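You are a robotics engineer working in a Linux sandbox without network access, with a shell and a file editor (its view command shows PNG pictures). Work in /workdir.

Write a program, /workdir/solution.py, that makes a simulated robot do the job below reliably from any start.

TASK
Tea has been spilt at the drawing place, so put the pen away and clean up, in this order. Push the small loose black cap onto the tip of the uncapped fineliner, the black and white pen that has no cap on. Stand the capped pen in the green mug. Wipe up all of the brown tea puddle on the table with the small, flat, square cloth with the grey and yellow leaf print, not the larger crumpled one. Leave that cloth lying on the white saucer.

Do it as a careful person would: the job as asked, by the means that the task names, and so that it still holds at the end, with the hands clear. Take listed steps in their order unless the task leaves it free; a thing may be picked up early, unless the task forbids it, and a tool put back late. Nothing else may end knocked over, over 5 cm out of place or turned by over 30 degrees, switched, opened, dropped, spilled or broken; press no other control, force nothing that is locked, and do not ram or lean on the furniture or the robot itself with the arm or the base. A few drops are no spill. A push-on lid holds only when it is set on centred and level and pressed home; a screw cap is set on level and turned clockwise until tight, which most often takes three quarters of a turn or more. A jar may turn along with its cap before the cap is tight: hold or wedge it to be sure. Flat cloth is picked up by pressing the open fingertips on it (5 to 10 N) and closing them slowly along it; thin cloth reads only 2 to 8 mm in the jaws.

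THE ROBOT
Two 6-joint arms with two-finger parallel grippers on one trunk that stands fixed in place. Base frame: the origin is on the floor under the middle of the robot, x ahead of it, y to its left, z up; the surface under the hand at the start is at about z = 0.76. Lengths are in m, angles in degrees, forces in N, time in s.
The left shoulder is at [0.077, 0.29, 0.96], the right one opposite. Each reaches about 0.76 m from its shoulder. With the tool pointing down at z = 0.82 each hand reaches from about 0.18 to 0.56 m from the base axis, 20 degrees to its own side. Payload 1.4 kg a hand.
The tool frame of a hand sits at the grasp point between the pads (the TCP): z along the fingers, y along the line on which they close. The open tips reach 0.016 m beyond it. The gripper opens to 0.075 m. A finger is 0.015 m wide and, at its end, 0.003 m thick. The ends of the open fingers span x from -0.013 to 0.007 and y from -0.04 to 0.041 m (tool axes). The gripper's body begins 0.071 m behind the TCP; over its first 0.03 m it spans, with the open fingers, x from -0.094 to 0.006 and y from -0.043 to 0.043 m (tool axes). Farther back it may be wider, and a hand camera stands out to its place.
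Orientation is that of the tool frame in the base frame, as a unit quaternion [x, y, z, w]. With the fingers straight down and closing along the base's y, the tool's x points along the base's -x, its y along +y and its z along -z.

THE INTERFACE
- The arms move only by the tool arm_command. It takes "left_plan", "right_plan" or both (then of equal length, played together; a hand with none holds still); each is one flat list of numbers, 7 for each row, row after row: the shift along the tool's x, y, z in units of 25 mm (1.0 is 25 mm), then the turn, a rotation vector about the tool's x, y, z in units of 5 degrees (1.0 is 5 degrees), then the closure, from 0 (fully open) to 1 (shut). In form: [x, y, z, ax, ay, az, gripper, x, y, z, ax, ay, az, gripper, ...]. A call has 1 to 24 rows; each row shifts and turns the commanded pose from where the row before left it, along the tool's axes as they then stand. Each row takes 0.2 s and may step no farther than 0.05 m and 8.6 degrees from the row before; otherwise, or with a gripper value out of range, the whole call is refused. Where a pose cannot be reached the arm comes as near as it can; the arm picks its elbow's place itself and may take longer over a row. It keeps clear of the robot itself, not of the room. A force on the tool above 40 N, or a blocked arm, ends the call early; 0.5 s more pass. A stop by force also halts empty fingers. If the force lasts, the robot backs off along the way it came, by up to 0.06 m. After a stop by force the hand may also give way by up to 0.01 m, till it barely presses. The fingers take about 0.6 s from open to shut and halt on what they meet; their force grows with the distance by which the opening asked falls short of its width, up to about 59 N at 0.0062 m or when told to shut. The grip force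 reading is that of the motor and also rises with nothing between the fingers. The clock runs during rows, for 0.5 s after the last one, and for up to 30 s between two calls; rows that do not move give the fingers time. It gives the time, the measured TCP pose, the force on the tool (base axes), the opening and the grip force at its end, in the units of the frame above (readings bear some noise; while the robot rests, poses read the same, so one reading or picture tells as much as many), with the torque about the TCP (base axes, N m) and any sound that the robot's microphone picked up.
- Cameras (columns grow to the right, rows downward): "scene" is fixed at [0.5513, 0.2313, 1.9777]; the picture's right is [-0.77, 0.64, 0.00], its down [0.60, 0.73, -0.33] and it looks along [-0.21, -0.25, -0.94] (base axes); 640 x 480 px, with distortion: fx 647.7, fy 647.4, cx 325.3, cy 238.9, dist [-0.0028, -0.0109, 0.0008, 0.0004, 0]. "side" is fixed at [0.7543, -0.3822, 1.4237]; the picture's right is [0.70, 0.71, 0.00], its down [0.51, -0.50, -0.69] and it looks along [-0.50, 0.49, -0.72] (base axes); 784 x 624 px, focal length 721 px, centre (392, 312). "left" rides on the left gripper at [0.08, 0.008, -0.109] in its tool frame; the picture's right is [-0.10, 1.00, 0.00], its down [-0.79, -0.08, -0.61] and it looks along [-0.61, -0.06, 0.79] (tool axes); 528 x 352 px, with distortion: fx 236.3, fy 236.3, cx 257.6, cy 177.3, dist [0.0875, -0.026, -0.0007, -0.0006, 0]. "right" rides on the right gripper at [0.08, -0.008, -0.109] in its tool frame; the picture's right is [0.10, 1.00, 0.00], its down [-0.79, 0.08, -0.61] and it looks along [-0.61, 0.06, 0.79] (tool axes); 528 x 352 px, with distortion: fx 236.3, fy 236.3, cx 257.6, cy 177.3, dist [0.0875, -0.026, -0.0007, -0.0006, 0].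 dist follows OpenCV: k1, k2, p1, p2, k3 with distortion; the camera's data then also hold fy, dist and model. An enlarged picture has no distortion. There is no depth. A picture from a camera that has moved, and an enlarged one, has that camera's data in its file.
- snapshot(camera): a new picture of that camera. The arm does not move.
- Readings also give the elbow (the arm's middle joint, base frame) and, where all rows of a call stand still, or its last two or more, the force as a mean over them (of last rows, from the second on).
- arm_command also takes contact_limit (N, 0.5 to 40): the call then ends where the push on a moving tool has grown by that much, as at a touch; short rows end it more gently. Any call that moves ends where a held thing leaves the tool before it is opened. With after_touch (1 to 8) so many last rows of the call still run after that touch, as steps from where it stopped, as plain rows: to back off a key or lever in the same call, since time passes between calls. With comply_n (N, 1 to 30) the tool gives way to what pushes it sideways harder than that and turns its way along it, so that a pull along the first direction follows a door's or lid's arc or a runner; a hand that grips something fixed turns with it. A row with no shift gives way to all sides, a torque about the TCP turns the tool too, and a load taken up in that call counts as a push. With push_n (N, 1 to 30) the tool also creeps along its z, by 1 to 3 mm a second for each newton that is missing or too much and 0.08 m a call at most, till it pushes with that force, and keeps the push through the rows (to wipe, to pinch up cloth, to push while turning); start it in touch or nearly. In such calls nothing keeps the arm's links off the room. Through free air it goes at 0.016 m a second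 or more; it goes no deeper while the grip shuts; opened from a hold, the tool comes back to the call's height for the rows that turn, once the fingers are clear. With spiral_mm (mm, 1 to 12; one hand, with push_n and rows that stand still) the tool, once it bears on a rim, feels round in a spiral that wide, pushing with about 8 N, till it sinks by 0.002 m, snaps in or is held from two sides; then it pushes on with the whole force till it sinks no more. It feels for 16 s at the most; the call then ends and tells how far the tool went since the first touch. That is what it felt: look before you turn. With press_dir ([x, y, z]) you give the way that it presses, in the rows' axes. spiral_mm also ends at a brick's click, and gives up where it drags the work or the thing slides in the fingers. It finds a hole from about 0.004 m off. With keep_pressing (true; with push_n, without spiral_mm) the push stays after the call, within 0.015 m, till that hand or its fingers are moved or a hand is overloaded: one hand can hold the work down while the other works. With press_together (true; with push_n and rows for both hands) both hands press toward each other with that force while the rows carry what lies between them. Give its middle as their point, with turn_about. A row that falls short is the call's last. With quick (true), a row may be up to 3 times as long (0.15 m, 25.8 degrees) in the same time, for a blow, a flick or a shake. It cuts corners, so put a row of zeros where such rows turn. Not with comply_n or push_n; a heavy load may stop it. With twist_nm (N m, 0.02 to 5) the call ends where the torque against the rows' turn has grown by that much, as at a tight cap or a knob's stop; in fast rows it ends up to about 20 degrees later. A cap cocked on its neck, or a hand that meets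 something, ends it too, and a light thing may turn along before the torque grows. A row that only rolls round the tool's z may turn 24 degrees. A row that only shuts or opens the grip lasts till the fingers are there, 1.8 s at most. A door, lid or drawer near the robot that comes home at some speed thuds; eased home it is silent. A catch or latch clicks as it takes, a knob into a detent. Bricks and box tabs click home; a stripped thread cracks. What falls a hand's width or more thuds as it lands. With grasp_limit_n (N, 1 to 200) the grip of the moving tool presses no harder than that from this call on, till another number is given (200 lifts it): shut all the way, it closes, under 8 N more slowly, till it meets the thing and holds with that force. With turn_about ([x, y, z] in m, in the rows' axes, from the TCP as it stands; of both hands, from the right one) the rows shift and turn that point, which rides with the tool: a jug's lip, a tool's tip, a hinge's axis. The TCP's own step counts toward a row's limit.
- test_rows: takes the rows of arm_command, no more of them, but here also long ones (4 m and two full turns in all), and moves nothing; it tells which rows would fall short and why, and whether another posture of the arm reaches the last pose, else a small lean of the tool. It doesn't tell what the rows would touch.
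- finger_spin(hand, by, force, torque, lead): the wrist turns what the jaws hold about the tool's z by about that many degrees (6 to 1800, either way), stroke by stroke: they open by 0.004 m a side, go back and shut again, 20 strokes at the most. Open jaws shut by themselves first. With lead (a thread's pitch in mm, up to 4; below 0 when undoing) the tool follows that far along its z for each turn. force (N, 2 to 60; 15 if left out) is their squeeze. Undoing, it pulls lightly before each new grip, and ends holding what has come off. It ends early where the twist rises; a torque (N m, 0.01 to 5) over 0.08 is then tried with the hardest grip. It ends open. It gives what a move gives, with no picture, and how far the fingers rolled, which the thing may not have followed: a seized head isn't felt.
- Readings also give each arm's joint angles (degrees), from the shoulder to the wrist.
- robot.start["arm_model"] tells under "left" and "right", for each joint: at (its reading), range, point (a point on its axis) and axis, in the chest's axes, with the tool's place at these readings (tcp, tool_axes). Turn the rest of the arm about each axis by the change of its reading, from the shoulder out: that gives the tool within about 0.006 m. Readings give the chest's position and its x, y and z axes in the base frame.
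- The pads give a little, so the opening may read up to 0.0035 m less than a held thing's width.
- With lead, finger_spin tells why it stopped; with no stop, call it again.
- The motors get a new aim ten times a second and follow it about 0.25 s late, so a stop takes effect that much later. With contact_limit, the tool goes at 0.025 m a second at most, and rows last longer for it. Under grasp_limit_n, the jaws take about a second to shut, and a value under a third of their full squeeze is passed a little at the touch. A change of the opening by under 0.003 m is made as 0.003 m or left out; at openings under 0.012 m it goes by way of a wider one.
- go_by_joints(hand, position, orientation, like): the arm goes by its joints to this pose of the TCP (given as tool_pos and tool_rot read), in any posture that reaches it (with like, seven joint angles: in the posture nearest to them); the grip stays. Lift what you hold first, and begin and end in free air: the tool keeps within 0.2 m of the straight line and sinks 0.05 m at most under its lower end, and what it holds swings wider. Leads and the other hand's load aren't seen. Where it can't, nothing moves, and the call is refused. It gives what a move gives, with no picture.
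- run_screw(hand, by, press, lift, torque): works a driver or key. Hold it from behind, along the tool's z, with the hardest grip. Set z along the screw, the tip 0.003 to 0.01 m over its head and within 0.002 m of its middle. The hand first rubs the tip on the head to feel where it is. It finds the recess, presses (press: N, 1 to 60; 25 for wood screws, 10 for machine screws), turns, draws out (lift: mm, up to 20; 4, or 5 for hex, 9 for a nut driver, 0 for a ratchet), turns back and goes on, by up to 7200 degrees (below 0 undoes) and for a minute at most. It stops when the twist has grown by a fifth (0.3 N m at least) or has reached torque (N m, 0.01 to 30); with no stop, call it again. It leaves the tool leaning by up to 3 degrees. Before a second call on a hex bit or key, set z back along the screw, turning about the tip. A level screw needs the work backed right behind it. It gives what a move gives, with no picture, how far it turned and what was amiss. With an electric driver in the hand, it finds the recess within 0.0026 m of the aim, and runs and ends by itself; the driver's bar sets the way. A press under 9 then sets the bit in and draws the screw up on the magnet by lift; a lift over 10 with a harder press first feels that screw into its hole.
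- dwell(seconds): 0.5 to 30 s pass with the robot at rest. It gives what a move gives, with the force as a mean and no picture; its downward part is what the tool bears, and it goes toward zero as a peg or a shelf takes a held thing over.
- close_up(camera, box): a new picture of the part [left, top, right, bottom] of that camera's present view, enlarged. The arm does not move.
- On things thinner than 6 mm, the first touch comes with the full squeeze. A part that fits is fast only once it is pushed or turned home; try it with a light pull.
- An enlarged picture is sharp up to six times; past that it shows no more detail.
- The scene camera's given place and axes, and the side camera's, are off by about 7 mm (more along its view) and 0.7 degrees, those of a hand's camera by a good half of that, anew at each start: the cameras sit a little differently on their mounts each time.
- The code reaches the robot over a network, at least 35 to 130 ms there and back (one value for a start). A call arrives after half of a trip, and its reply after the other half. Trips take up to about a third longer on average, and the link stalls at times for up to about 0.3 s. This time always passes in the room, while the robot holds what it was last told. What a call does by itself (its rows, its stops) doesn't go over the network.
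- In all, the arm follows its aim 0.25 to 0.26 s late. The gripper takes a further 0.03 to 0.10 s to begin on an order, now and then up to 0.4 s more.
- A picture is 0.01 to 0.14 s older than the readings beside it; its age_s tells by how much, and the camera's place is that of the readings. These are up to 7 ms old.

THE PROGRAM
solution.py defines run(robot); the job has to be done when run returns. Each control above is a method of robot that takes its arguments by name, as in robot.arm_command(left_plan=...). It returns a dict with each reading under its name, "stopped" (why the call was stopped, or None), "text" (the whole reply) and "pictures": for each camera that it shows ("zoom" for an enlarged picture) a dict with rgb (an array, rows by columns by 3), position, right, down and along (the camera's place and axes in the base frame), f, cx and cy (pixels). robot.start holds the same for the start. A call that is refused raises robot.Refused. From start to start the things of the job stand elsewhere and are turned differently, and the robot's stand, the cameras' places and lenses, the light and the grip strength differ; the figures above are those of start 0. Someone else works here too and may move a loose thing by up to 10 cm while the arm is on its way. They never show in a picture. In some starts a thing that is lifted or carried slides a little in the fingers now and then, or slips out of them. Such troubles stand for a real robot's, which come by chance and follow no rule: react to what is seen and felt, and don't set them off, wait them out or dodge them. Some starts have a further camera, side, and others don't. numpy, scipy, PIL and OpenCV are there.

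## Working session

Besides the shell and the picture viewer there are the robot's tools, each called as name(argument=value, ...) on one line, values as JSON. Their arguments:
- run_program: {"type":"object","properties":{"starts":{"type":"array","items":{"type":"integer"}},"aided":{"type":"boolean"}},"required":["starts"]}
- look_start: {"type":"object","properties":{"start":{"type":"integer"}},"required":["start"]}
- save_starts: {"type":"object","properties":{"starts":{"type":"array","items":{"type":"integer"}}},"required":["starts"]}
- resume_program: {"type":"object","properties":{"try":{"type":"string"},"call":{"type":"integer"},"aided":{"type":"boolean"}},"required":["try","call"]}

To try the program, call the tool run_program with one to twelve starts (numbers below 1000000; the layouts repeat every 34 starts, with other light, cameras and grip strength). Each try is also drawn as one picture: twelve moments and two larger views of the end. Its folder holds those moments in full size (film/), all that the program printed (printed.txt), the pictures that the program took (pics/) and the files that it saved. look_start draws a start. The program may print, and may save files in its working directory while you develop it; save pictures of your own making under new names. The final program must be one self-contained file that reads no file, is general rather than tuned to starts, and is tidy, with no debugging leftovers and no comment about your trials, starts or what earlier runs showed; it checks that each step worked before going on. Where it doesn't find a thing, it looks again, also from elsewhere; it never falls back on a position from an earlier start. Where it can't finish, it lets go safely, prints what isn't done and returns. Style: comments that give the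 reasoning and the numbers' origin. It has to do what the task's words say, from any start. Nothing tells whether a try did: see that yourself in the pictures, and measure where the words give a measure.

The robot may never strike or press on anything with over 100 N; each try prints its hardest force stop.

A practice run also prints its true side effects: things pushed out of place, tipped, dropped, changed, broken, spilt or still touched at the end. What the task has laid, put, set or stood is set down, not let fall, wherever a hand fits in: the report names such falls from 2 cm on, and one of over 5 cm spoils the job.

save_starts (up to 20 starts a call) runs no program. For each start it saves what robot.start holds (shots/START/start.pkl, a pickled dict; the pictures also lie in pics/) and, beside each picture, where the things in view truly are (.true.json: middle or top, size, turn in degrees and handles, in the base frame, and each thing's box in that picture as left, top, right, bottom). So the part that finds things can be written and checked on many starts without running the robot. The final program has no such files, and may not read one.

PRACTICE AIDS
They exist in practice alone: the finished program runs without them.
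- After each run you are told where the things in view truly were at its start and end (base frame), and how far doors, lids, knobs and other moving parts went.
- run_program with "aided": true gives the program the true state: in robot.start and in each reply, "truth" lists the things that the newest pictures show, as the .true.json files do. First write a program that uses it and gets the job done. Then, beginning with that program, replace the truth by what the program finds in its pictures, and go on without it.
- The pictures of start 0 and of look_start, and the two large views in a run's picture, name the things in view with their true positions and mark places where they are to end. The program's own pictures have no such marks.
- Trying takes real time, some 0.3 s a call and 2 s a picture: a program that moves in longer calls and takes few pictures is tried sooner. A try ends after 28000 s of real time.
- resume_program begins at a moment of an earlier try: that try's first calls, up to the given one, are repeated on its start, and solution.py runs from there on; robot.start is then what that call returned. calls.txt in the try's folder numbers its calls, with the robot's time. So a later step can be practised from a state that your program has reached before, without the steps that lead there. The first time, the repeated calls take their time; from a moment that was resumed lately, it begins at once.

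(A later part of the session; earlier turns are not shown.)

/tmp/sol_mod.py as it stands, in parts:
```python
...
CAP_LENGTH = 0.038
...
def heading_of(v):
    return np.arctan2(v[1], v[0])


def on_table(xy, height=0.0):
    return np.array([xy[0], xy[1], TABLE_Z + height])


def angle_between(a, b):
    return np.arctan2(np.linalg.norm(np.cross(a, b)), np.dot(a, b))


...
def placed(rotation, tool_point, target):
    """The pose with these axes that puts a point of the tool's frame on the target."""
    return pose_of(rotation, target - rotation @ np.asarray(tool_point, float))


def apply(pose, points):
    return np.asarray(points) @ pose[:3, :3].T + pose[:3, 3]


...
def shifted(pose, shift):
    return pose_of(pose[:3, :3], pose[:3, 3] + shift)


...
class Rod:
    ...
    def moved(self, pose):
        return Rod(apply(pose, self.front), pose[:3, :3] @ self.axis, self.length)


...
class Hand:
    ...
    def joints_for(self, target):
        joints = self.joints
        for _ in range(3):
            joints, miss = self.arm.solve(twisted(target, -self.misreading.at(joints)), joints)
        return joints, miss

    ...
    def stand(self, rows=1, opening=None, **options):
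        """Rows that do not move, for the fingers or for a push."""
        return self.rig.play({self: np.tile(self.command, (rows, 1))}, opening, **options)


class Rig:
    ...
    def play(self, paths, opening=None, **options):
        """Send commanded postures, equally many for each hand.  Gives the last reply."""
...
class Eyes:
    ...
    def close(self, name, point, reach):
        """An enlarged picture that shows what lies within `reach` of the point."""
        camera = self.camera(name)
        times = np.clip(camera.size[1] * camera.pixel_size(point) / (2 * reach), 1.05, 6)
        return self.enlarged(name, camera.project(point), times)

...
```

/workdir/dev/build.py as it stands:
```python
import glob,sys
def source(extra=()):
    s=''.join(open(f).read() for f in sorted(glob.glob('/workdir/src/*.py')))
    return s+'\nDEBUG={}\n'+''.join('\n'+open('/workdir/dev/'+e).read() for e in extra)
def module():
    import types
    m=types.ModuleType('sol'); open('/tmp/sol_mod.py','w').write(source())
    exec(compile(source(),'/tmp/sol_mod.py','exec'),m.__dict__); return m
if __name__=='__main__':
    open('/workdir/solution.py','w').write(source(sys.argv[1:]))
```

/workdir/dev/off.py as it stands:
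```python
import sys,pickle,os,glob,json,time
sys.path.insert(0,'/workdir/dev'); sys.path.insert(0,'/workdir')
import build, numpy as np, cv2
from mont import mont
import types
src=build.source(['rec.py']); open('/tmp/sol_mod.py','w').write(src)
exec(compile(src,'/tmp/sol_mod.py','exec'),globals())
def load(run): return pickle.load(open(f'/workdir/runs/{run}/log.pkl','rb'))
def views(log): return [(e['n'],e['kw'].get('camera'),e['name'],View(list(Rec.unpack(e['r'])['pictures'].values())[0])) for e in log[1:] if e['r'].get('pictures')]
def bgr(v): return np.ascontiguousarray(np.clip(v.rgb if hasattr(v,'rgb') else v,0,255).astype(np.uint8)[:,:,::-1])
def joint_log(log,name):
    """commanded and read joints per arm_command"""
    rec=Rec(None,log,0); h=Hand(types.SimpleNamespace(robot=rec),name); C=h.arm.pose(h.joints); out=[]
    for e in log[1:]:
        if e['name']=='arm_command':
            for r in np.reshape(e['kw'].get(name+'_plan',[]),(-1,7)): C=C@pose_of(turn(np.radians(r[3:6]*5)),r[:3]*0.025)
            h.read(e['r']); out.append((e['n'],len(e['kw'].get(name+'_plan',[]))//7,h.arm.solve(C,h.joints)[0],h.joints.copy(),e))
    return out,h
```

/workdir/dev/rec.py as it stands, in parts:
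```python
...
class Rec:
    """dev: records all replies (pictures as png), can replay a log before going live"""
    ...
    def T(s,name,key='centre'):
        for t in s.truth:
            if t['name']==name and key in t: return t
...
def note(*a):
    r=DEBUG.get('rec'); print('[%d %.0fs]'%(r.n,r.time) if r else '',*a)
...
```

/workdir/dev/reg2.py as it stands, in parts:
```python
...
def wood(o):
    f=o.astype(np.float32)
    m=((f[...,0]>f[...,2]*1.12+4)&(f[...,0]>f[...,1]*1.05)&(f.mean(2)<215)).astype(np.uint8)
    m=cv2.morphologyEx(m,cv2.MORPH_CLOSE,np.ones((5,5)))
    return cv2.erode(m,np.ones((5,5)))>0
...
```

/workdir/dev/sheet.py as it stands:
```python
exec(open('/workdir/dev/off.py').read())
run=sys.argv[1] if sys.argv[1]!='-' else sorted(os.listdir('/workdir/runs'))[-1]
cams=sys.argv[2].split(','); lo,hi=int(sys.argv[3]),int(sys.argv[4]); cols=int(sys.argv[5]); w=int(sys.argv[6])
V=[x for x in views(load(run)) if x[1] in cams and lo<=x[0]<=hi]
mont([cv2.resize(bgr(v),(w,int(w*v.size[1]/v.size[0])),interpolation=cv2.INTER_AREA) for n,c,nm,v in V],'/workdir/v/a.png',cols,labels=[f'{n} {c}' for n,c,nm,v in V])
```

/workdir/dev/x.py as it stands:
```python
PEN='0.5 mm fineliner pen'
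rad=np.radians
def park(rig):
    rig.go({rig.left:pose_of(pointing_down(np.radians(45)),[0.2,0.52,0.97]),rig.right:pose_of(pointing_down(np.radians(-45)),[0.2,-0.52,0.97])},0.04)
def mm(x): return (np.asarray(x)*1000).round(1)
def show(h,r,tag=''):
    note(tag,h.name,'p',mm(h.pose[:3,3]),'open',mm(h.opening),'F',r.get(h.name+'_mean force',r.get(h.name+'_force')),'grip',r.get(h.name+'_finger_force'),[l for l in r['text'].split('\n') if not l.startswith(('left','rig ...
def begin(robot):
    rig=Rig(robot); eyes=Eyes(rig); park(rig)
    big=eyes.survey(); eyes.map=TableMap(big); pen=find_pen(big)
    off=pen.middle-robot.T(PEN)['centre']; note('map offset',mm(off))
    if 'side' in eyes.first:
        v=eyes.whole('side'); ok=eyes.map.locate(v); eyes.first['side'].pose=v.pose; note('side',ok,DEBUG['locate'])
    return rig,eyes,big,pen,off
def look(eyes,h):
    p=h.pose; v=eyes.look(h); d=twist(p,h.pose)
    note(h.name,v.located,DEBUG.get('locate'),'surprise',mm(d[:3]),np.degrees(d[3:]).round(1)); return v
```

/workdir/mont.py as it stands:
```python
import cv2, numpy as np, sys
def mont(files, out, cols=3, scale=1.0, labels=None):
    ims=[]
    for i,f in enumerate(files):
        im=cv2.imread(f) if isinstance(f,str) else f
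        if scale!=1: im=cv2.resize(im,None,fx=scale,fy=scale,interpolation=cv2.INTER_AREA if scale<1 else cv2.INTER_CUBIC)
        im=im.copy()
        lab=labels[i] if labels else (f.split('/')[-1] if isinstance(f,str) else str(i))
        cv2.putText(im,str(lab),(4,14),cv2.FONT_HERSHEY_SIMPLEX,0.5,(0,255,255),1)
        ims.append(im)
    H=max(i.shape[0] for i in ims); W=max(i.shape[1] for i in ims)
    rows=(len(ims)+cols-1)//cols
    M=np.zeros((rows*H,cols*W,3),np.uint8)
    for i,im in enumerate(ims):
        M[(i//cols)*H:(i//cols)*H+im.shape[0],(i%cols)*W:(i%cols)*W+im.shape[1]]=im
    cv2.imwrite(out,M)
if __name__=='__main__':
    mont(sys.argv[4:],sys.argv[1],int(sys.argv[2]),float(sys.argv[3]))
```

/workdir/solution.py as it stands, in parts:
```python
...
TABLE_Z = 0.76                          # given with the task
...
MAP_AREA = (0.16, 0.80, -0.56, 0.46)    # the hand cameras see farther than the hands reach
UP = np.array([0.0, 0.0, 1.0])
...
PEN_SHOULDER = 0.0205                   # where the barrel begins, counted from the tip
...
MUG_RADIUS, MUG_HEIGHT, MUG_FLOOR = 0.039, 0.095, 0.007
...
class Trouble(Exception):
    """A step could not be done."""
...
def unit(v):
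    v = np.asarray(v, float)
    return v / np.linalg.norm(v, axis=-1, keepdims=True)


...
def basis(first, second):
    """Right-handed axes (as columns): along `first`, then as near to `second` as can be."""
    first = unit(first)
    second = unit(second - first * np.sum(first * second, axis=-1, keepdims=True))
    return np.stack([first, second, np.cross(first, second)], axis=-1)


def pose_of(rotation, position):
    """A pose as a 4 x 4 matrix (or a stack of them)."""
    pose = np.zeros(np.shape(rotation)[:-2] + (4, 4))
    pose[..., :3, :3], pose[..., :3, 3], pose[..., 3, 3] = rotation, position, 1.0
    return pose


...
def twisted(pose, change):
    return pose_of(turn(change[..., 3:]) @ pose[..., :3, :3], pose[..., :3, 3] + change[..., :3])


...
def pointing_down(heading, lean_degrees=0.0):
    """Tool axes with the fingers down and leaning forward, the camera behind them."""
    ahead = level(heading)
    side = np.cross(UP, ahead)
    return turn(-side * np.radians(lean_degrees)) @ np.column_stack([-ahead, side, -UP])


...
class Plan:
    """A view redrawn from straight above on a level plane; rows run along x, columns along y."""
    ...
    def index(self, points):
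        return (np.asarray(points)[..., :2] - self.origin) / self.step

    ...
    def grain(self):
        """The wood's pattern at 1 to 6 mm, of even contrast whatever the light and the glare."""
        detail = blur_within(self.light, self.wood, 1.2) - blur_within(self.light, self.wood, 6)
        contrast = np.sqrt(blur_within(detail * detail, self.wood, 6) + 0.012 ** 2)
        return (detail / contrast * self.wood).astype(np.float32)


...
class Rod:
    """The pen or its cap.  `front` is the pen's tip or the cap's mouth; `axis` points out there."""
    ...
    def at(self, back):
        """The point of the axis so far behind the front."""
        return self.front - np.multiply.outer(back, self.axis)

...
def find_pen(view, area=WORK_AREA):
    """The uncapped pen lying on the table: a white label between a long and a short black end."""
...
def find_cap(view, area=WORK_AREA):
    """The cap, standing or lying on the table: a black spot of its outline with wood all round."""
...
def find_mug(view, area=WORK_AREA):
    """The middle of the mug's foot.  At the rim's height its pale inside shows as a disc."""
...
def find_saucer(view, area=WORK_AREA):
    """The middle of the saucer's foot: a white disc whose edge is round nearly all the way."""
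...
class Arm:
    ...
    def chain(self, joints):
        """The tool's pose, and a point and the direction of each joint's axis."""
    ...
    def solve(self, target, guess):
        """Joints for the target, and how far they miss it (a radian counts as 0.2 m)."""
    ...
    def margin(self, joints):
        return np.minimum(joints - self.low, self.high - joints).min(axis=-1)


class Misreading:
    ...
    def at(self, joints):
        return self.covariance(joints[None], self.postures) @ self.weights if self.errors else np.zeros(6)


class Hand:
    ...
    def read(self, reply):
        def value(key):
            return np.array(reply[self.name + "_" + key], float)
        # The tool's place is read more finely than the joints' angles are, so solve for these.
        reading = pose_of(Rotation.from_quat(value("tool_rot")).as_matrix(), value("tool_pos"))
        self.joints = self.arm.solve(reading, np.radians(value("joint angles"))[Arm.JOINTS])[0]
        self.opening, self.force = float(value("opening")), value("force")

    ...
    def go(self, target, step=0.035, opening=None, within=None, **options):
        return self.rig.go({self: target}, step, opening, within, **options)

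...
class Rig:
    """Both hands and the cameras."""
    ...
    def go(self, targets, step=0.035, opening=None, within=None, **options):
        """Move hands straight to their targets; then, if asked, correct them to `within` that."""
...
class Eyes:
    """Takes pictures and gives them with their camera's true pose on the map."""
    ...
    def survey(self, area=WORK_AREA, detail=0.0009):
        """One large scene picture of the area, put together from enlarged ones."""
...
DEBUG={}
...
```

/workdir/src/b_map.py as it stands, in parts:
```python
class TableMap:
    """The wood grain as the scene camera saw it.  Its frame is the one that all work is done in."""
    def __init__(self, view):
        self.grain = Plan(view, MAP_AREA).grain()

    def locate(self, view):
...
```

View /workdir/v/a.png

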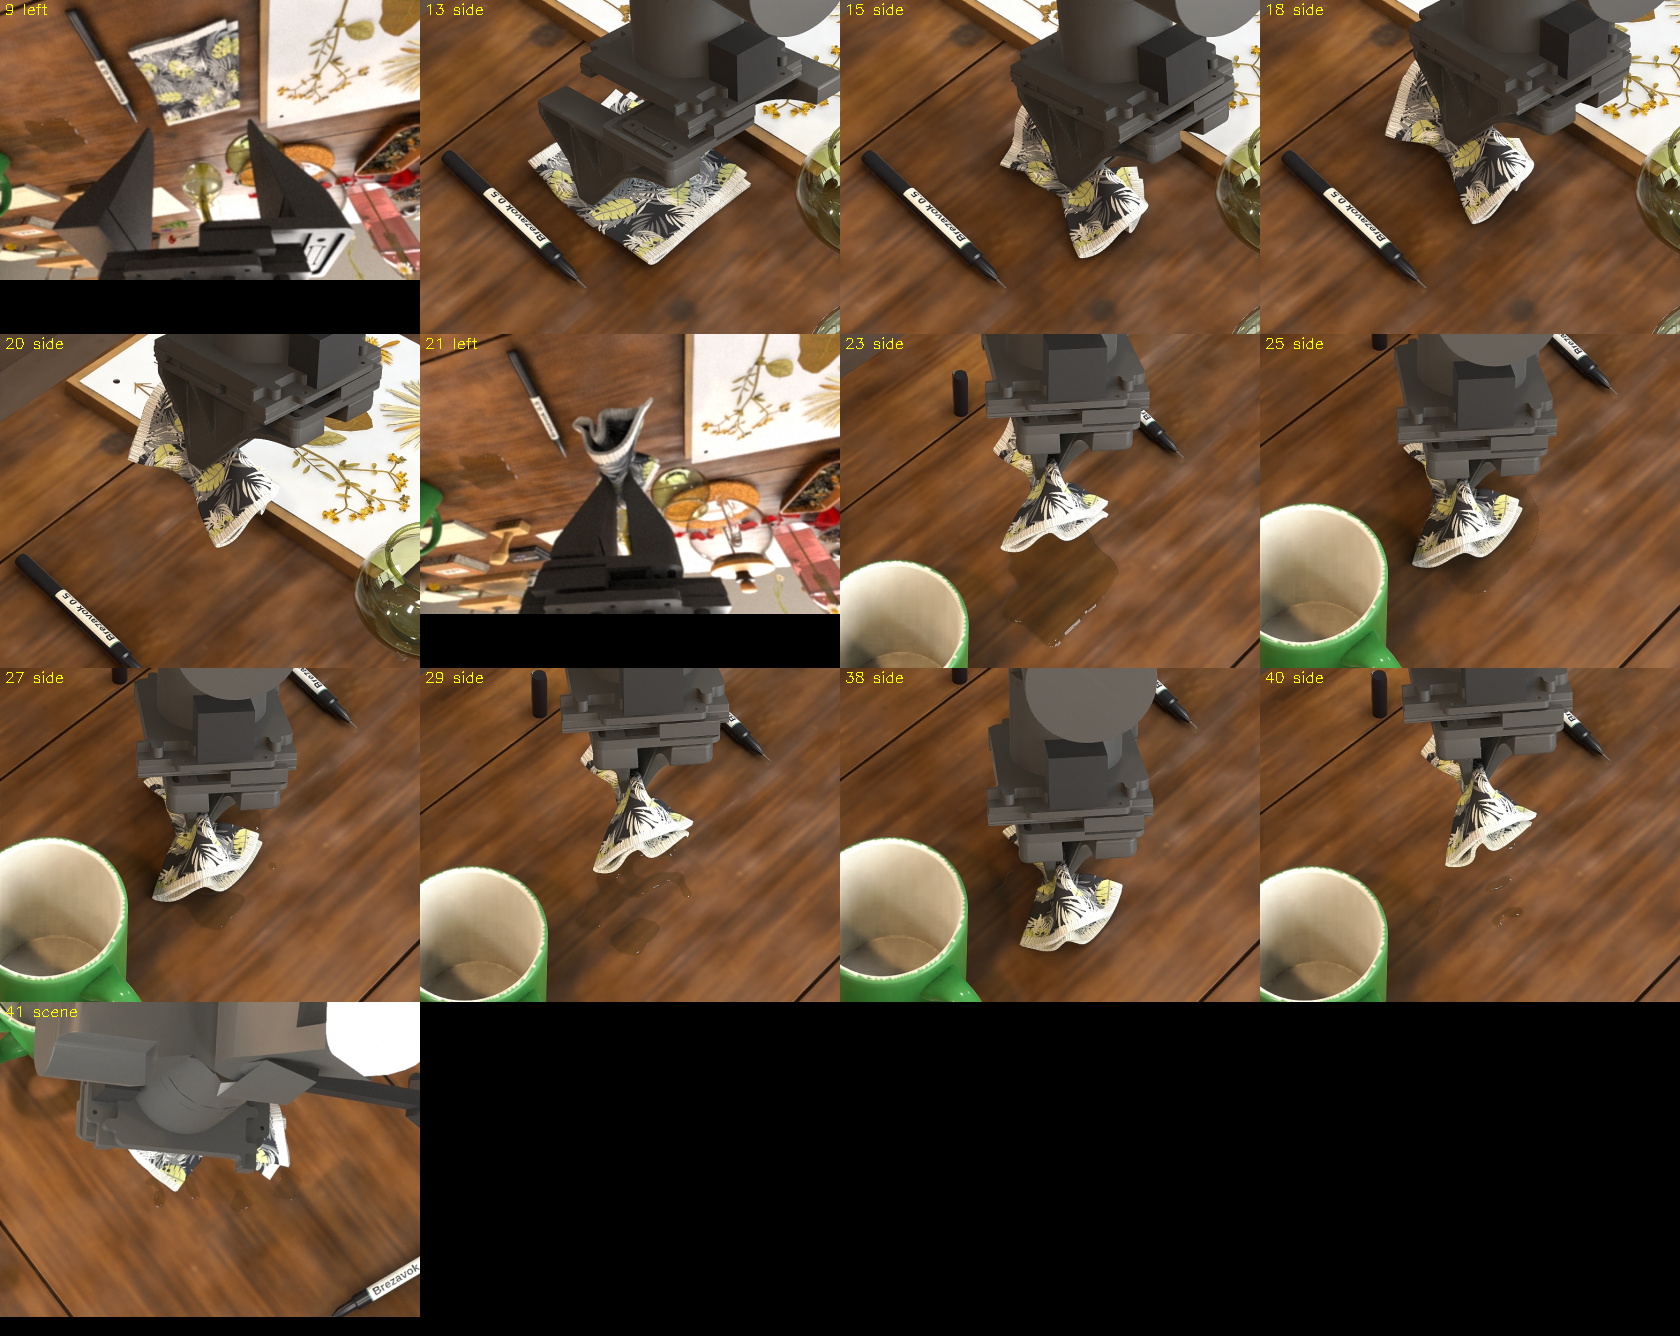

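```bash
cd /workdir && head -13 runs/010_start0/printed.txt | cut -c1-330
```

```text
[5 4s] map offset [-7.5  4.1  0. ]
[6 4s] side True (971, 1111)
[9 13s] left True (180, 343) surprise [-3.   5.7 -1.5] [ 0.4 -0.3 -0.1]
[11 17s] above left p [431.7 168.3 788.5] open 75.0 F [1.2, -0.3, 1.7] grip 0.1 []
[12 20s] pressed left p [437.4 165.8 778.3] open 75.0 F [-1.59, 0.6, 4.76] grip 0.1 []
[13 20s] cloth {'centre': [0.443, 0.163, 0.763], 'top_z': 0.774, 'lies_open': 0.54, 'own_corners': [[0.398, 0.215, 0.762], [0.393, 0.205, 0.767], [0.488, 0.206, 0.766], [0.493, 0.204, 0.762]]}
[14 30s] closed left p [447.1 165.9 778.1] open 7.0 F [-3.28, 1.49, 9.71] grip 18.3 []
[15 30s] cloth {'centre': [0.453, 0.164, 0.771], 'top_z': 0.797, 'lies_open': 0.26, 'own_corners': [[0.419, 0.202, 0.763], [0.408, 0.193, 0.772], [0.476, 0.193, 0.772], [0.48, 0.195, 0.762]]}
[16 32s] stand left p [447.1 165.9 778.1] open 7.0 F [-3.5, 1.78, 9.9] grip 18.5 []
[17 33s] up left p [420.  168.1 792.7] open 6.7 F [2.4, 0.9, -2.8] grip 17.9 []
[18 33s] cloth {'centre': [0.425, 0.166, 0.781], 'top_z': 0.811, 'lies_open': 0.23, 'own_corners': [[0.387, 0.199, 0.764], [0.379, 0.193, 0.784], [0.446, 0.197, 0.77], [0.448, 0.197, 0.762]]}
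[19 35s] up left p [423.3 168.7 861.7] open 6.7 F [-4.4, 1.5, -3.2] grip 18.1 []
[20 35s] cloth {'centre': [0.428, 0.165, 0.85], 'top_z': 0.88, 'lies_open': 0.23, 'own_corners': [[0.39, 0.198, 0.834], [0.382, 0.192, 0.854], [0.449, 0.195, 0.838], [0.451, 0.195, 0.829]]}
```

```bash
cd /workdir
cat > src/h_meet.py <<'E'


# ---------------------------------------------------------------------------------- room to move

# Spheres (tool x, y, z, radius) that cover the fingers, the gripper's body and the camera's bracket.
HAND_SPHERES = np.array([(-0.008, 0, -0.008, 0.016), (-0.025, 0, -0.035, 0.028), (-0.06, 0, -0.05, 0.025)]
                        + [(x, y, -0.07, 0.022) for x in (-0.08, -0.045, -0.01) for y in (-0.028, 0, 0.028)]
                        + [(-0.043, 0, -0.11, 0.033), (-0.043, 0, -0.15, 0.035),
                           (0.02, 0, -0.12, 0.01), (0.05, 0, -0.12, 0.012), (0.08, 0, -0.12, 0.02)])
SHOULDER_PLATE = np.array([(0.06, 0.0, 0.84), (0.125, 0.5, 0.033)])     # middle and half sizes


class Body:
    """Spheres round a hand, its wrist and its forearm, for a stack of tool poses."""

    def __init__(self, hand, poses):
        error = hand.misreading.at(hand.joints)
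        self.poses = poses
        self.joints, self.miss = hand.arm.solve(twisted(poses, -error), hand.joints)
        self.margin = np.where(self.miss < 0.001, hand.arm.margin(self.joints), -50 * self.miss)
        points = hand.arm.chain(self.joints)[1] + error[:3]
        links = [points[:, 4], (points[:, 3] + points[:, 4]) / 2, *np.linspace(points[:, 3], points[:, 2], 6)]
        gripper = poses[:, None, :3, 3] + HAND_SPHERES[:, :3] @ np.swapaxes(poses[:, :3, :3], 1, 2)
        self.centres = np.concatenate([gripper, np.stack(links, axis=1)], axis=1)
        self.radii = np.append(HAND_SPHERES[:, 3], [0.045] * len(links))

    def gap_to_room(self, mug):
        """The least gap to the table, the robot's own shoulder plate and the mug; fingertips aside."""
        centres, radii = self.centres[:, 1:], self.radii[1:]
        plate = np.linalg.norm(np.maximum(np.abs(centres - SHOULDER_PLATE[0]) - SHOULDER_PLATE[1], 0), axis=2)
        beside = np.linalg.norm(centres[..., :2] - mug[:2], axis=2) - MUG_RADIUS - 0.01
        above = centres[..., 2] - TABLE_Z
        to_mug = np.hypot(np.maximum(beside, 0), np.maximum(above - MUG_HEIGHT, 0))
        return (np.minimum(np.minimum(plate, to_mug), above) - radii).min(axis=1)

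    def gap_to(self, other):
        apart = np.linalg.norm(self.centres[:, :, None] - other.centres[:, None], axis=3)
        return (apart - self.radii[:, None] - other.radii).min(axis=(1, 2))

    def gap_to_sight(self, points, camera):
        """How clear of this body the lines of sight from the points to a camera are."""
        ray = unit(camera - points)[:, None]
        offsets = self.centres[:, 1:] - points[:, None]
        along = np.maximum(np.sum(offsets * ray, axis=2, keepdims=True), 0)
        return (np.linalg.norm(offsets - along * ray, axis=2) - self.radii[1:]).min(axis=1)


def holding(rod, front, axis, across):
    """Tool poses that put a held rod's front and axis there, with the tool's y nearest `across`."""
    rotation = basis(axis, across) @ basis(rod.axis, np.array([0.0, 1.0, 0.0])).T
    return pose_of(rotation, front - rotation @ rod.front)


def plan_meeting(pen_hand, pen, cap_hand, cap, mug, scene, bareness):
    """Where the hands hold the pen's tip before the cap's mouth; `pen` and `cap` are in tool axes.

    The cap hand's camera and the scene camera have to see the meeting from clearly different sides,
    against bare wood.  Random meetings are rated, and the search narrows round the best.
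    """
    # Place of the mouth, heading and rise of the pen, and each hand's roll about the common axis.
    low = np.array([0.32, -0.08, TABLE_Z + 0.07, *np.radians([-115, 10, -45, -150])])
    high = np.array([0.46, 0.10, TABLE_Z + 0.13, *np.radians([-55, 40, 60, 150])])
    random = np.random.default_rng(0)
    tries = random.uniform(low, high, (1500, 7))
    for narrowing in (0.12, 0.06, 0.03):
        mouth, (heading, rise, pen_roll, cap_roll) = tries[:, :3], tries[:, 3:].T
        axis = np.column_stack([np.cos(heading) * np.cos(rise), np.sin(heading) * np.cos(rise), np.sin(rise)])
        side = unit(np.cross(UP, axis))
        over = np.cross(axis, side)

        def rolled(roll):
            return side * np.cos(roll)[:, None] + over * np.sin(roll)[:, None]
        bodies = (Body(pen_hand, holding(pen, mouth, axis, rolled(pen_roll))),
                  Body(cap_hand, holding(cap, mouth, -axis, -rolled(cap_roll))))
        eye = (bodies[1].poses @ cap_hand.mount)[:, :3, 3]
        watched = [mouth + 0.012 * axis, mouth - 0.04 * axis]
        planes = [np.cross(unit(camera - mouth), axis) for camera in (eye, scene.position)]
        must = [np.minimum(*(body.margin for body in bodies)) / np.radians(25),
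                np.minimum(*(body.gap_to_room(mug) for body in bodies)) / 0.04,
                (bodies[0].gap_to(bodies[1]) - PEN_SHOULDER) / 0.02]
        should = [np.min([body.gap_to_sight(point, scene.position) for body in bodies for point in watched],
                         axis=0) / 0.015,
                  np.linalg.norm(np.cross(*planes), axis=1) / 0.6,
                  -unit(mouth - eye)[:, 2] / 0.6,
                  *(bareness(camera, point) for camera in (eye, scene.position) for point in watched)]
        rating = (4 * np.minimum(must, 1).min(axis=0) + np.clip(should, -1, 1).min(axis=0)
                  + np.clip(must + should, -1, 1).mean(axis=0))
        order = np.argsort(-rating)
        DEBUG['meet'] = (tries[order[0], :3], np.degrees(tries[order[0], 3:]), np.array(must + should)[:, order[0]])
        elite = tries[order[:15]]
        tries = np.vstack([elite, np.clip(np.repeat(elite, 30, axis=0)
                                          + random.normal(0, narrowing * (high - low), (450, 7)), low, high)])
    if np.min(must, axis=0)[order[0]] < 0.3:
        raise Trouble("the hands find no room to meet")
    return [body.poses[order[0]] for body in bodies]
E
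python3 - <<'E'
s=open('/workdir/src/b_map.py').read()
s=s.replace('''        self.grain = Plan(view, MAP_AREA).grain()
''','''        self.plan = Plan(view, MAP_AREA)
        self.grain = self.plan.grain()
        self.bare = cv2.distanceTransform(self.plan.wood.astype(np.uint8), cv2.DIST_L2, 3) * self.plan.step

    def bareness(self, camera, points):
        """1 where the camera sees the points before wood that is bare for 25 mm all round."""
        rays = points - camera
        spots = points + rays * (TABLE_Z - points[:, 2:]) / np.minimum(rays[:, 2:], -1e-3)
        return map_coordinates(self.bare, self.plan.index(spots).T, order=0) / 0.025
''')
open('/workdir/src/b_map.py','w').write(s)
E
python3 - <<'E'
exec(open('/workdir/dev/off.py').read())
for run in ('008_start0','008_start5','008_start11','008_start15'):
    log=load(run); rec=Rec(None,log,999); rig=Rig(rec); eyes=Eyes(rig); L,R=rig.hands
    rig.go({L:pose_of(pointing_down(np.radians(45)),[0.2,0.52,0.97]),R:pose_of(pointing_down(np.radians(-45)),[0.2,-0.52,0.97])},0.04)
    big=eyes.survey(); M=TableMap(big); DEBUG.clear(); pen=find_pen(big); cap=find_cap(big); mug=find_mug(big); print(DEBUG, find_saucer(big))
    L.joints=L.arm.home; R.joints=R.arm.home
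    al,tau=np.radians([15,20]); pd=np.array([-np.cos(al),0,np.sin(al)]); cd=np.array([np.sin(tau),0,np.cos(tau)])
    t=time.time(); plan_meeting(L,Rod([-.003,0,.01]+0.07*pd,pd,0.12),R,Rod([-.001,0,.012]+0.018*cd,cd,0.038),mug,big,M.bareness); print(time.time()-t,big.position,DEBUG['meet'])
E
```

```text
{'pen': 0.2689691185951233, 'caps': [(0.01, array([ 0.53 , -0.182,  0.779])), (0.25, array([ 0.532, -0.191,  0.765])), (0.54, array([0.364, 0.097, 0.779])), (0.69, array([0.37 , 0.094, 0.765])), (-0.28, array([0.249, 0.011, 0.779])), (-0.42, array([0.245, 0.008, 0.765])), (0.76, array([0.335, 0.002, 0.779])), (0.35, array([ 0.329, -0.004,  0.765])), (-0.41, array([ 0.514, -0.208,  0.779])), (-0.53, array([ 0.514, -0.214,  0.765])), (-0.09, array([0.254, 0.239, 0.779])), (-0.36, array([0.247, 0.239, 0.765])), (-0.44, array([0.462, 0.118, 0.779])), (-0.54, array([0.459, 0.116, 0.765])), (-0.89, array([0.466, 0.151, 0.779])), (-1.03, array([0.469, 0.155, 0.765])), (-0.89, array([0.233, 0.159, 0.779])), (-0.78, array([0.229, 0.158, 0.765]))], 'mug': 0.8482927083969116, 'saucer': 0.9332483410835266} [ 0.3145 -0.175   0.76  ]
1.3201830387115479 [0.5513 0.2313 1.9777] (array([ 0.4375, -0.0402,  0.8797]), array([ -70.402 ,   39.2288,   34.127 , -115.4661]), array([1.47  , 1.1235, 1.9514, 1.4195, 1.0732, 1.0468, 3.6121, 1.2224, 2.8274, 3.618 ]))
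{'pen': 0.1802201271057129, 'caps': [(-0.78, array([ 0.518, -0.222,  0.779])), (-0.37, array([ 0.512, -0.235,  0.765])), (-0.03, array([ 0.486, -0.211,  0.779])), (-0.25, array([ 0.486, -0.214,  0.765])), (0.59, array([0.35 , 0.016, 0.779])), (0.31, array([0.349, 0.006, 0.765])), (-0.84, array([0.476, 0.169, 0.779])), (-1.06, array([0.476, 0.161, 0.765])), (0.16, array([0.704, 0.291, 0.779])), (0.28, array([0.707, 0.287, 0.765])), (-0.43, array([0.472, 0.134, 0.779])), (-0.44, array([0.477, 0.133, 0.765])), (-0.44, array([ 0.535, -0.249,  0.779])), (-0.29, array([ 0.54 , -0.252,  0.765])), (0.2, array([ 0.158, -0.447,  0.779])), (0.13, array([ 0.157, -0.452,  0.765])), (0.29, array([0.369, 0.11 , 0.779])), (0.21, array([0.373, 0.109, 0.765]))], 'mug': 0.8650262951850891, 'saucer': 0.9843127131462097} [ 0.3505 -0.202   0.76  ]
1.687248945236206 [0.3188 0.432  2.1538] (array([ 0.3912, -0.08  ,  0.8739]), array([ -60.1874,   40.    ,   31.5169, -114.3257]), array([1.6221, 1.0168, 1.9518, 1.1517, 1.1658, 1.0457, 2.7142, 2.2156, 1.0407, 2.6257]))
{'pen': 0.47248199582099915, 'caps': [(0.16, array([ 0.253, -0.008,  0.779])), (0.44, array([ 0.252, -0.008,  0.765])), (0.74, array([0.372, 0.023, 0.779])), (0.7, array([0.374, 0.022, 0.765])), (0.03, array([ 0.507, -0.382,  0.779])), (0.13, array([ 0.504, -0.394,  0.765])), (-0.03, array([0.468, 0.078, 0.779])), (-0.21, array([0.465, 0.081, 0.765])), (0.76, array([ 0.338, -0.069,  0.779])), (0.36, array([ 0.334, -0.07 ,  0.765])), (0.17, array([0.464, 0.05 , 0.779])), (-0.05, array([0.462, 0.047, 0.765])), (-0.26, array([ 0.49 , -0.396,  0.779])), (-0.25, array([ 0.493, -0.398,  0.765])), (-0.24, array([0.407, 0.112, 0.779])), (-0.24, array([0.409, 0.112, 0.765]))], 'mug': 0.4748702347278595, 'saucer': 0.9854698181152344} [ 0.3205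 -0.223   0.76  ]
1.351607084274292 [0.594  0.0108 1.6786] (array([ 0.4334, -0.0716,  0.8552]), array([ -72.589 ,   31.3688,   24.3093, -127.4687]), array([1.6594, 1.5116, 1.9513, 1.3427, 1.0207, 1.1934, 2.5743, 1.0991, 4.1843, 3.6369]))
{'pen': 0.19344142079353333, 'caps': [(-0.14, array([ 0.458, -0.18 ,  0.779])), (0.12, array([ 0.463, -0.179,  0.765])), (0.08, array([ 0.694, -0.185,  0.779])), (-0.0, array([ 0.705, -0.187,  0.765])), (-0.13, array([ 0.697, -0.087,  0.779])), (-0.13, array([ 0.708, -0.088,  0.765])), (-0.08, array([ 0.187, -0.012,  0.779])), (-0.54, array([ 0.191, -0.007,  0.765])), (-0.26, array([0.414, 0.174, 0.779])), (-0.33, array([0.419, 0.177, 0.765])), (0.19, array([0.66 , 0.378, 0.779])), (0.29, array([0.671, 0.378, 0.765])), (-0.75, array([0.421, 0.208, 0.779])), (-1.01, array([0.422, 0.205, 0.765])), (0.11, array([ 0.435, -0.194,  0.779])), (0.02, array([ 0.439, -0.201,  0.765])), (0.07, array([0.208, 0.137, 0.779])), (0.08, array([0.204, 0.137, 0.765])), (0.17, array([0.28 , 0.281, 0.779])), (0.06, array([0.283, 0.285, 0.765])), (-0.79, array([0.353, 0.242, 0.779])), (-0.72, array([0.356, 0.246, 0.765])), (0.17, array([0.204, 0.076, 0.779])), (0.01, array([0.208, 0.079, 0.765])), (-0.51, array([ 0.682, -0.153,  0.779])), (-0.47, array([ 0.69 , -0.158,  0.765]))], 'mug': 0.5894342660903931, 'saucer': 0.9897856116294861} [ 0.322  -0.1165  0.76  ]
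1.144251823425293 [ 0.1147 -0.0565  2.0767] (array([ 0.4187, -0.0309,  0.8753]), array([ -55.    ,   32.4083,  -43.3142, -111.7596]), array([1.0469, 1.3239, 1.9631, 1.5351, 0.9592, 0.9488, 2.8849, 1.2814, 3.7765, 3.5602]))
```

```bash
cd /workdir && python3 - <<'E'
exec(open('/workdir/dev/off.py').read())
ims=[]
for run in ('008_start0','008_start5','008_start11','008_start15'):
    log=load(run); rec=Rec(None,log,999); rig=Rig(rec); eyes=Eyes(rig); L,R=rig.hands
    rig.go({L:pose_of(pointing_down(np.radians(45)),[0.2,0.52,0.97]),R:pose_of(pointing_down(np.radians(-45)),[0.2,-0.52,0.97])},0.04)
    big=eyes.survey(); P=Plan(big); ims.append(bgr(P.rgb)[40:500,100:]); 
mont(ims,'v/a.png',2)
E
```

```text
(no output)
```

View /workdir/v/a.png

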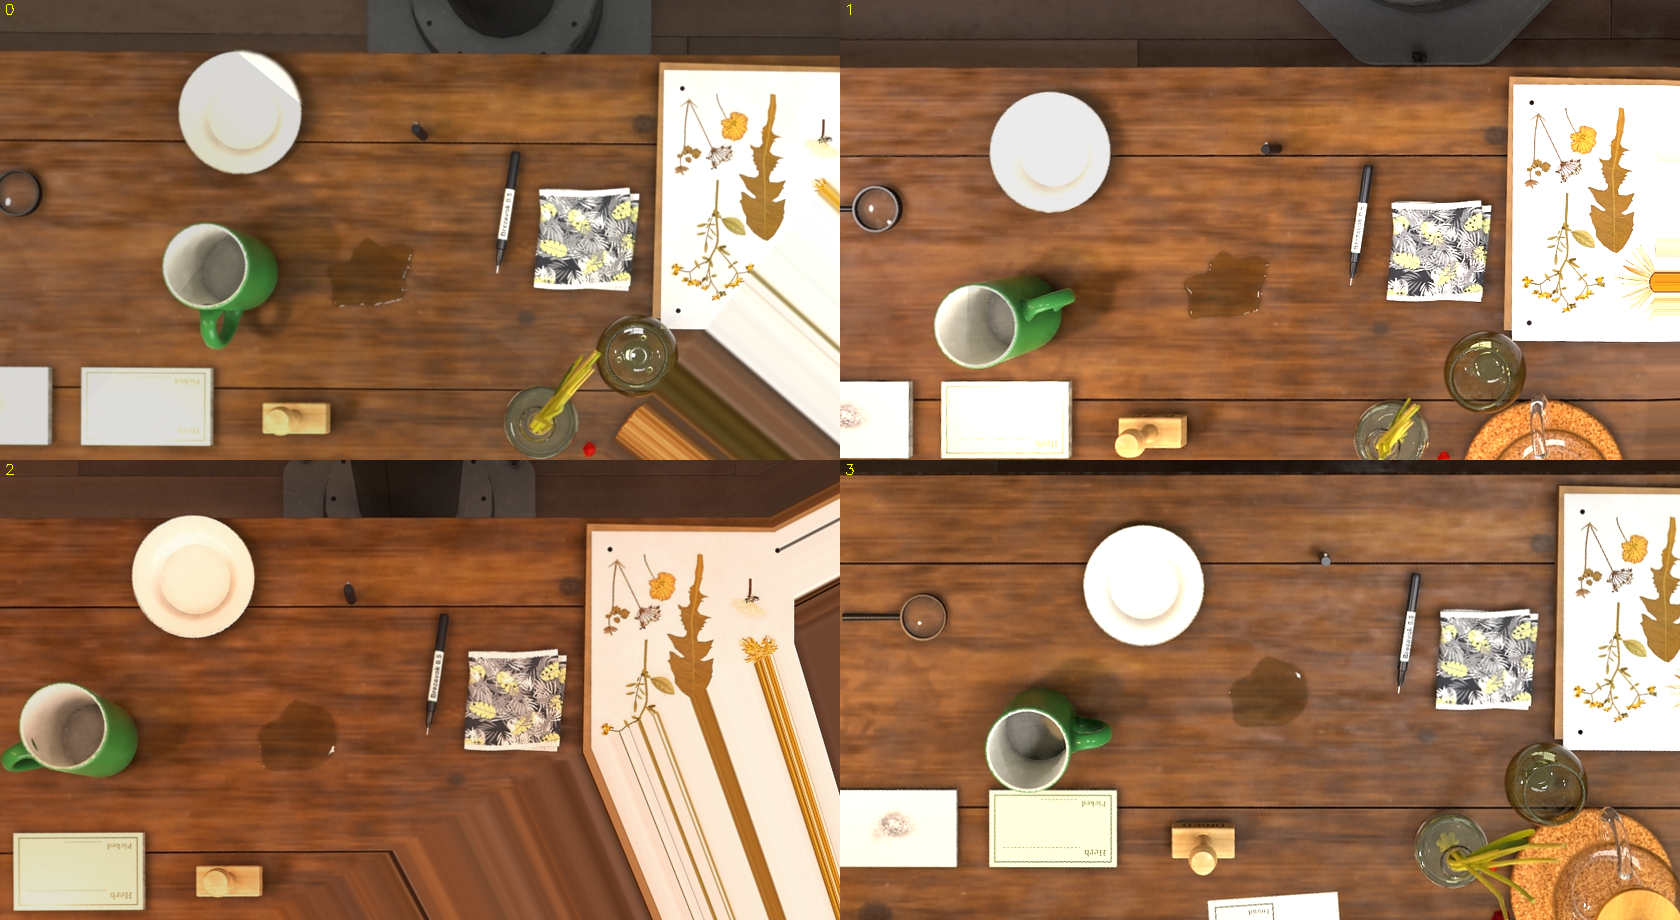

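```bash
cd /workdir && cat > dev/e6.py <<'E'
def tcap(robot):
    for t in robot.truth:
        if t['name']=='pen cap' and t['centre'][1]<0.3: return t
def picks(robot):
    rig,eyes,big,pen,off=begin(robot); L,R=rig.hands
    cap=Rod(np.array(tcap(robot)['centre'])+off-[0,0,0.019],-UP,CAP_LENGTH); mug=find_mug(big)
    rig.go({L:pose_of(pointing_down(0),[0.3,0.25,0.95]),R:pose_of(pointing_down(0),[0.3,-0.25,0.95])})
    A=pointing_down(heading_of(pen.axis),20); tip=[0.006,0,0.016]; g=pen.at(0.075)
    L.go(placed(A,tip,on_table(g,0.06))); look(eyes,L)
    L.go(placed(A,tip,on_table(g,0.025)),0.02,opening=0.03,within=0.0015); look(eyes,L)
    r=L.go(placed(A,tip,on_table(g,-0.001)),0.006); show(L,r,'down'); print(mm(apply(L.pose,tip)))
    r=L.stand(4,opening=0,grasp_limit_n=200); show(L,r,'shut'); look(eyes,L); eyes.close('side',g,0.06)
    held_pen=pen.moved(np.linalg.inv(L.pose)); note('pen in hand',mm(held_pen.front),held_pen.axis)
    L.go(shifted(L.pose,[0,0,0.05]),0.015); L.go(shifted(L.pose,[-0.04,0.1,0.07]))
    A=pointing_down(rad(20),20); tip=[0.0,0,0.012]; g=cap.at(0.020)
    R.go(placed(A,tip,g+[0,0,0.07])); look(eyes,R)
    R.go(placed(A,tip,g+[0,0,0.032]),0.02,opening=0.035,within=0.0015); look(eyes,R); eyes.close('right',cap.middle,0.035)
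    r=R.go(placed(A,tip,g),0.008,within=0.001); look(eyes,R); eyes.close('right',cap.middle,0.035);eyes.close('side',g,0.04)
    R.stand(1,opening=0.018); r=R.stand(3,opening=0,grasp_limit_n=7); show(R,r,'soft')
    r=R.stand(3,opening=0,grasp_limit_n=200); show(R,r,'shut'); look(eyes,R); eyes.close('right',cap.middle,0.035);eyes.close('side',g,0.04); note(tcap(robot))
    held_cap=cap.moved(np.linalg.inv(R.pose)); note('cap in hand',mm(held_cap.front),held_cap.axis)
    R.go(shifted(R.pose,[0,0,0.04]),0.015); R.go(shifted(R.pose,[0,-0.08,0.08]))
    held_pen.front[1]=0; held_pen.axis[1]=0; held_cap.front[1]=0; held_cap.axis[1]=0
    PL,PR=plan_meeting(L,held_pen,R,held_cap,mug,big,eyes.map.bareness); note(DEBUG['meet'])
    a=held_pen.moved(PL).axis; m=held_pen.moved(PL).front
    R.go(shifted(PR,0.01*a+0.02*UP)); R.go(PR,within=0.002); look(eyes,R)
    L.go(shifted(PL,-0.03*a)); look(eyes,L)
    return rig,eyes,big,off,held_pen,held_cap,PL,PR,a,m
def experiment(robot):
    rig,eyes,big,off,held_pen,held_cap,PL,PR,a,m=picks(robot); L,R=rig.hands
    def state(tag,all=True):
        if all: eyes.close('right',m-0.01*a,0.04); eyes.close('scene',m-0.01*a,0.04)
        eyes.close('side',m-0.01*a,0.05)
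        p,c=held_pen.moved(L.pose),held_cap.moved(R.pose); tp,tc=robot.T(PEN),tcap(robot)
        d=(np.array(tc['centre'])+0.019*c.axis)-(np.array(tp['centre'])+0.06*p.axis)
        note(tag,'true gap %.1f'%(d@a*1000),'lateral',mm(d-a*(d@a)),'| kin gap %.1f'%((c.front-p.front)@a*1000),mm(np.cross(a,np.cross(c.front-p.front,a))),'tilts',tp['tilt'],tc['tilt'],'kin',np.degrees(np.arccos([p.axis[2],-c.axis[2]])).round(1),'ang %.1f'%np.degrees(angle_between(p.axis,-c.axis)))
        return d-a*(d@a),d@a
    for gap in (0.01,0.004,0.003):
        lat,g=state('align'); T=shifted(L.pose,lat+(g-gap)*a); L.go(T,0.005,within=0.001)
    lat,g=state('before'); T=shifted(L.pose,lat+g*a)
    for depth in (0.008,0.016,0.022,0.03,0.04,0.05,0.06):
        goal=L.joints_for(shifted(T,depth*a))[0]
        r=rig.play({L:np.linspace(L.command,goal,5)[1:]}); r2=rig.play({L:np.tile(L.command,(2,1)),R:np.tile(R.command,(2,1))})
        show(L,r,'in %d'%(depth*1000)); show(L,r2); show(R,r2); state('pushed',depth in(0.016,0.06))
E
python3 dev/build.py rec.py x.py e6.py
```

```text
(no output)
```

run_program(starts=[0], aided=true)

```text
start 0: the program ran to its end; ended at 86 s after 84 calls; force stops 0; side effects: liner near is still touched; liner near/cap is still touched; picture: runs/011_start0/film.png
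truly, at the start (base frame, m): 0.5 mm fineliner pen middle [0.416, 0.084, 0.765], turned -99.0 degrees; mug top [0.477, -0.18, 0.767], turned -2.0 degrees; leaf print cloth middle [0.442, 0.163, 0.763], its own corners [[0.397, 0.215, 0.762], [0.392, 0.205, 0.766], [0.488, 0.206, 0.766], [0.493, 0.204, 0.762]], 55% lying open; saucer middle [0.321, -0.177, 0.769], turned -165.0 degrees; mug middle [0.495, -0.181, 0.807], turned -2.0 degrees; pen cap middle [0.339, 0.0, 0.779], turned -90.0 degrees; pressed cranesbill middle [0.343, 0.276, 0.773], turned -90.0 degrees; pressed rock rose middle [0.323, 0.306, 0.773], turned -90.0 degrees; pressed flowering sprig middle [0.443, 0.288, 0.773], turned -90.0 degrees; pressed dandelion leaf middle [0.371, 0.335, 0.773], turned -90.0 degrees; magnifying glass middle [0.4, -0.429, 0.764], turned -90.0 degrees; flower press board middle [0.396, 0.331, 0.766], turned -91.0 degrees; blotting board middle [0.404, 0.338, 0.772], turned -90.0 degrees; round glass cup middle [0.557, 0.214, 0.794], turned -48.0 degrees; pressed seed head middle [0.344, 0.395, 0.773], turned -90.0 degrees; lemongrass bunch middle [0.592, 0.149, 0.875], turned -90.0 degrees
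truly, at the end (base frame, m): 0.5 mm fineliner pen middle [0.437, -0.034, 0.858], turned -140.0 degrees; mug top [0.477, -0.18, 0.767], turned -2.0 degrees; leaf print cloth middle [0.442, 0.163, 0.763], its own corners [[0.397, 0.215, 0.762], [0.392, 0.205, 0.766], [0.488, 0.206, 0.766], [0.493, 0.204, 0.762]], 55% lying open; saucer middle [0.321, -0.177, 0.769], turned -165.0 degrees; pen cap middle [0.447, -0.058, 0.892], turned -128.0 degrees; mug middle [0.495, -0.181, 0.807], turned -2.0 degrees; rubber stamp middle [0.62, -0.12, 0.799], turned -90.0 degrees; lemongrass bunch middle [0.592, 0.149, 0.875], turned -90.0 degrees; lemongrass vase middle [0.622, 0.122, 0.796], turned -90.0 degrees; round glass cup middle [0.557, 0.214, 0.794], turned -48.0 degrees; pad of herb labels middle [0.61, -0.27, 0.764], turned -90.0 degrees; rose petal middle [0.65, 0.167, 0.763], turned 80.0 degrees; pressed cranesbill middle [0.343, 0.276, 0.773], turned -90.0 degrees; pressed flowering sprig middle [0.443, 0.288, 0.773], turned -90.0 degrees; pressed rock rose middle [0.323, 0.306, 0.773], turned -90.0 degrees; herbarium card middle [0.765, -0.045, 0.76], its own corners [[0.676, 0.014, 0.76], [0.685, -0.116, 0.76], [0.854, -0.104, 0.76], [0.845, 0.026, 0.76]], 100% lying open
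truly, parts that move: phone side button slides from 0 (shut) to 1 (open) mm: -0 at the start, -0 to -0 on the way, -0 at the end
ft p [410.6  16.8 839.5] open 8.8 F [0.07, 0.96, -2.98] grip 59.1 []
[61 69s]  right p [441.3 -66.4 901.1] open 9.2 F [-0.07, -0.84, 1.57] grip 58.7 []
[62 69s] pushed true gap 0.1 lateral [-0.4  2.   2.4] | kin gap 2.6 [-3.3  1.3  2.9] tilts 53 50 kin [52.6 50.5] ang 2.4
[64 72s] in 16 left p [411.   15.5 839.2] open 8.8 F [0.0, 2.5, -3.8] grip 58.9 []
[64 72s]  left p [411.   15.5 839.2] open 8.8 F [-0.23, 2.02, -3.19] grip 59.0 []
[64 72s]  right p [441.3 -66.4 901. ] open 9.2 F [-0.06, -0.73, 1.62] grip 58.5 []
[67 72s] pushed true gap -0.2 lateral [-2.   3.3  4.6] | kin gap 2.0 [-4.3  2.7  4.9] tilts 54 50 kin [53.8 50.6] ang 3.7
[69 74s] in 22 left p [413.2  10.6 842.6] open 8.8 F [-0.6, 1.2, -3.5] grip 58.9 []
[69 74s]  left p [413.2  10.6 842.6] open 8.8 F [0.36, 1.04, -2.92] grip 58.6 []
[69 74s]  right p [441.3 -66.5 900.9] open 9.2 F [-0.26, -0.62, 1.61] grip 59.3 []
[70 74s] pushed true gap -6.5 lateral [-3.2  3.8  5.7] | kin gap -4.3 [-4.7  3.1  5.5] tilts 54 50 kin [53.9 50.6] ang 3.7
[72 77s] in 30 left p [414.1   3.4 847.2] open 8.8 F [-0.4, 1.7, -3.2] grip 58.7 []
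[72 77s]  left p [414.1   3.4 847.2] open 8.8 F [0.17, 1.46, -3.62] grip 58.9 []
[72 77s]  right p [441.2 -66.5 900.8] open 9.2 F [-0.1, -0.91, 1.5] grip 59.2 []
[73 77s] pushed true gap -15.1 lateral [-1.8  4.5  5.9] | kin gap -12.8 [-3.3  4.   5.9] tilts 54 50 kin [53.7 50.6] ang 3.3
[75 80s] in 40 left p [415.9   1.5 848. ] open 8.8 F [-0.1, 1.8, -4.0] grip 59.6 []
[75 80s]  left p [415.9   1.5 848. ] open 8.8 F [-0.21, 2.39, -3.33] grip 59.1 []
[75 80s]  right p [441.2 -66.5 900.7] open 9.2 F [-0.1, -0.86, 2.1] grip 59.4 []
[76 80s] pushed true gap -17.0 lateral [-4.2  5.7  8.3] | kin gap -14.8 [-5.6  4.8  7.9] tilts 55 50 kin [55.  50.6] ang 4.8
[78 82s] in 50 left p [418.  -10.3 856. ] open 8.8 F [0.8, 0.3, -4.4] grip 58.6 []
[78 82s]  left p [418.  -10.3 856. ] open 8.8 F [0.28, 0.47, -3.46] grip 58.8 []
[78 82s]  right p [440.9 -65.6 901.5] open 9.2 F [0.04, -0.46, 1.54] grip 59.1 []
[79 82s] pushed true gap -31.2 lateral [-1.1  8.2 10. ] | kin gap -29.4 [-3.6  7.   9.5] tilts 55 51 kin [54.5 51. ] ang 3.9
[81 85s] in 60 left p [419.9 -15.5 859.8] open 8.8 F [-0.2, 1.5, -5.1] grip 59.3 []
[81 85s]  left p [419.9 -15.5 859.8] open 8.8 F [0.03, 1.28, -3.78] grip 59.3 []
[81 85s]  right p [441.1 -65.5 901.5] open 9.2 F [-0.16, -0.7, 1.72] grip 58.7 []
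[84 85s] pushed true gap -37.2 lateral [-1.7  9.1 11.2] | kin gap -36.0 [-3.8  7.7 10.5] tilts 55 51 kin [55.1 50.9] ang 4.5
```

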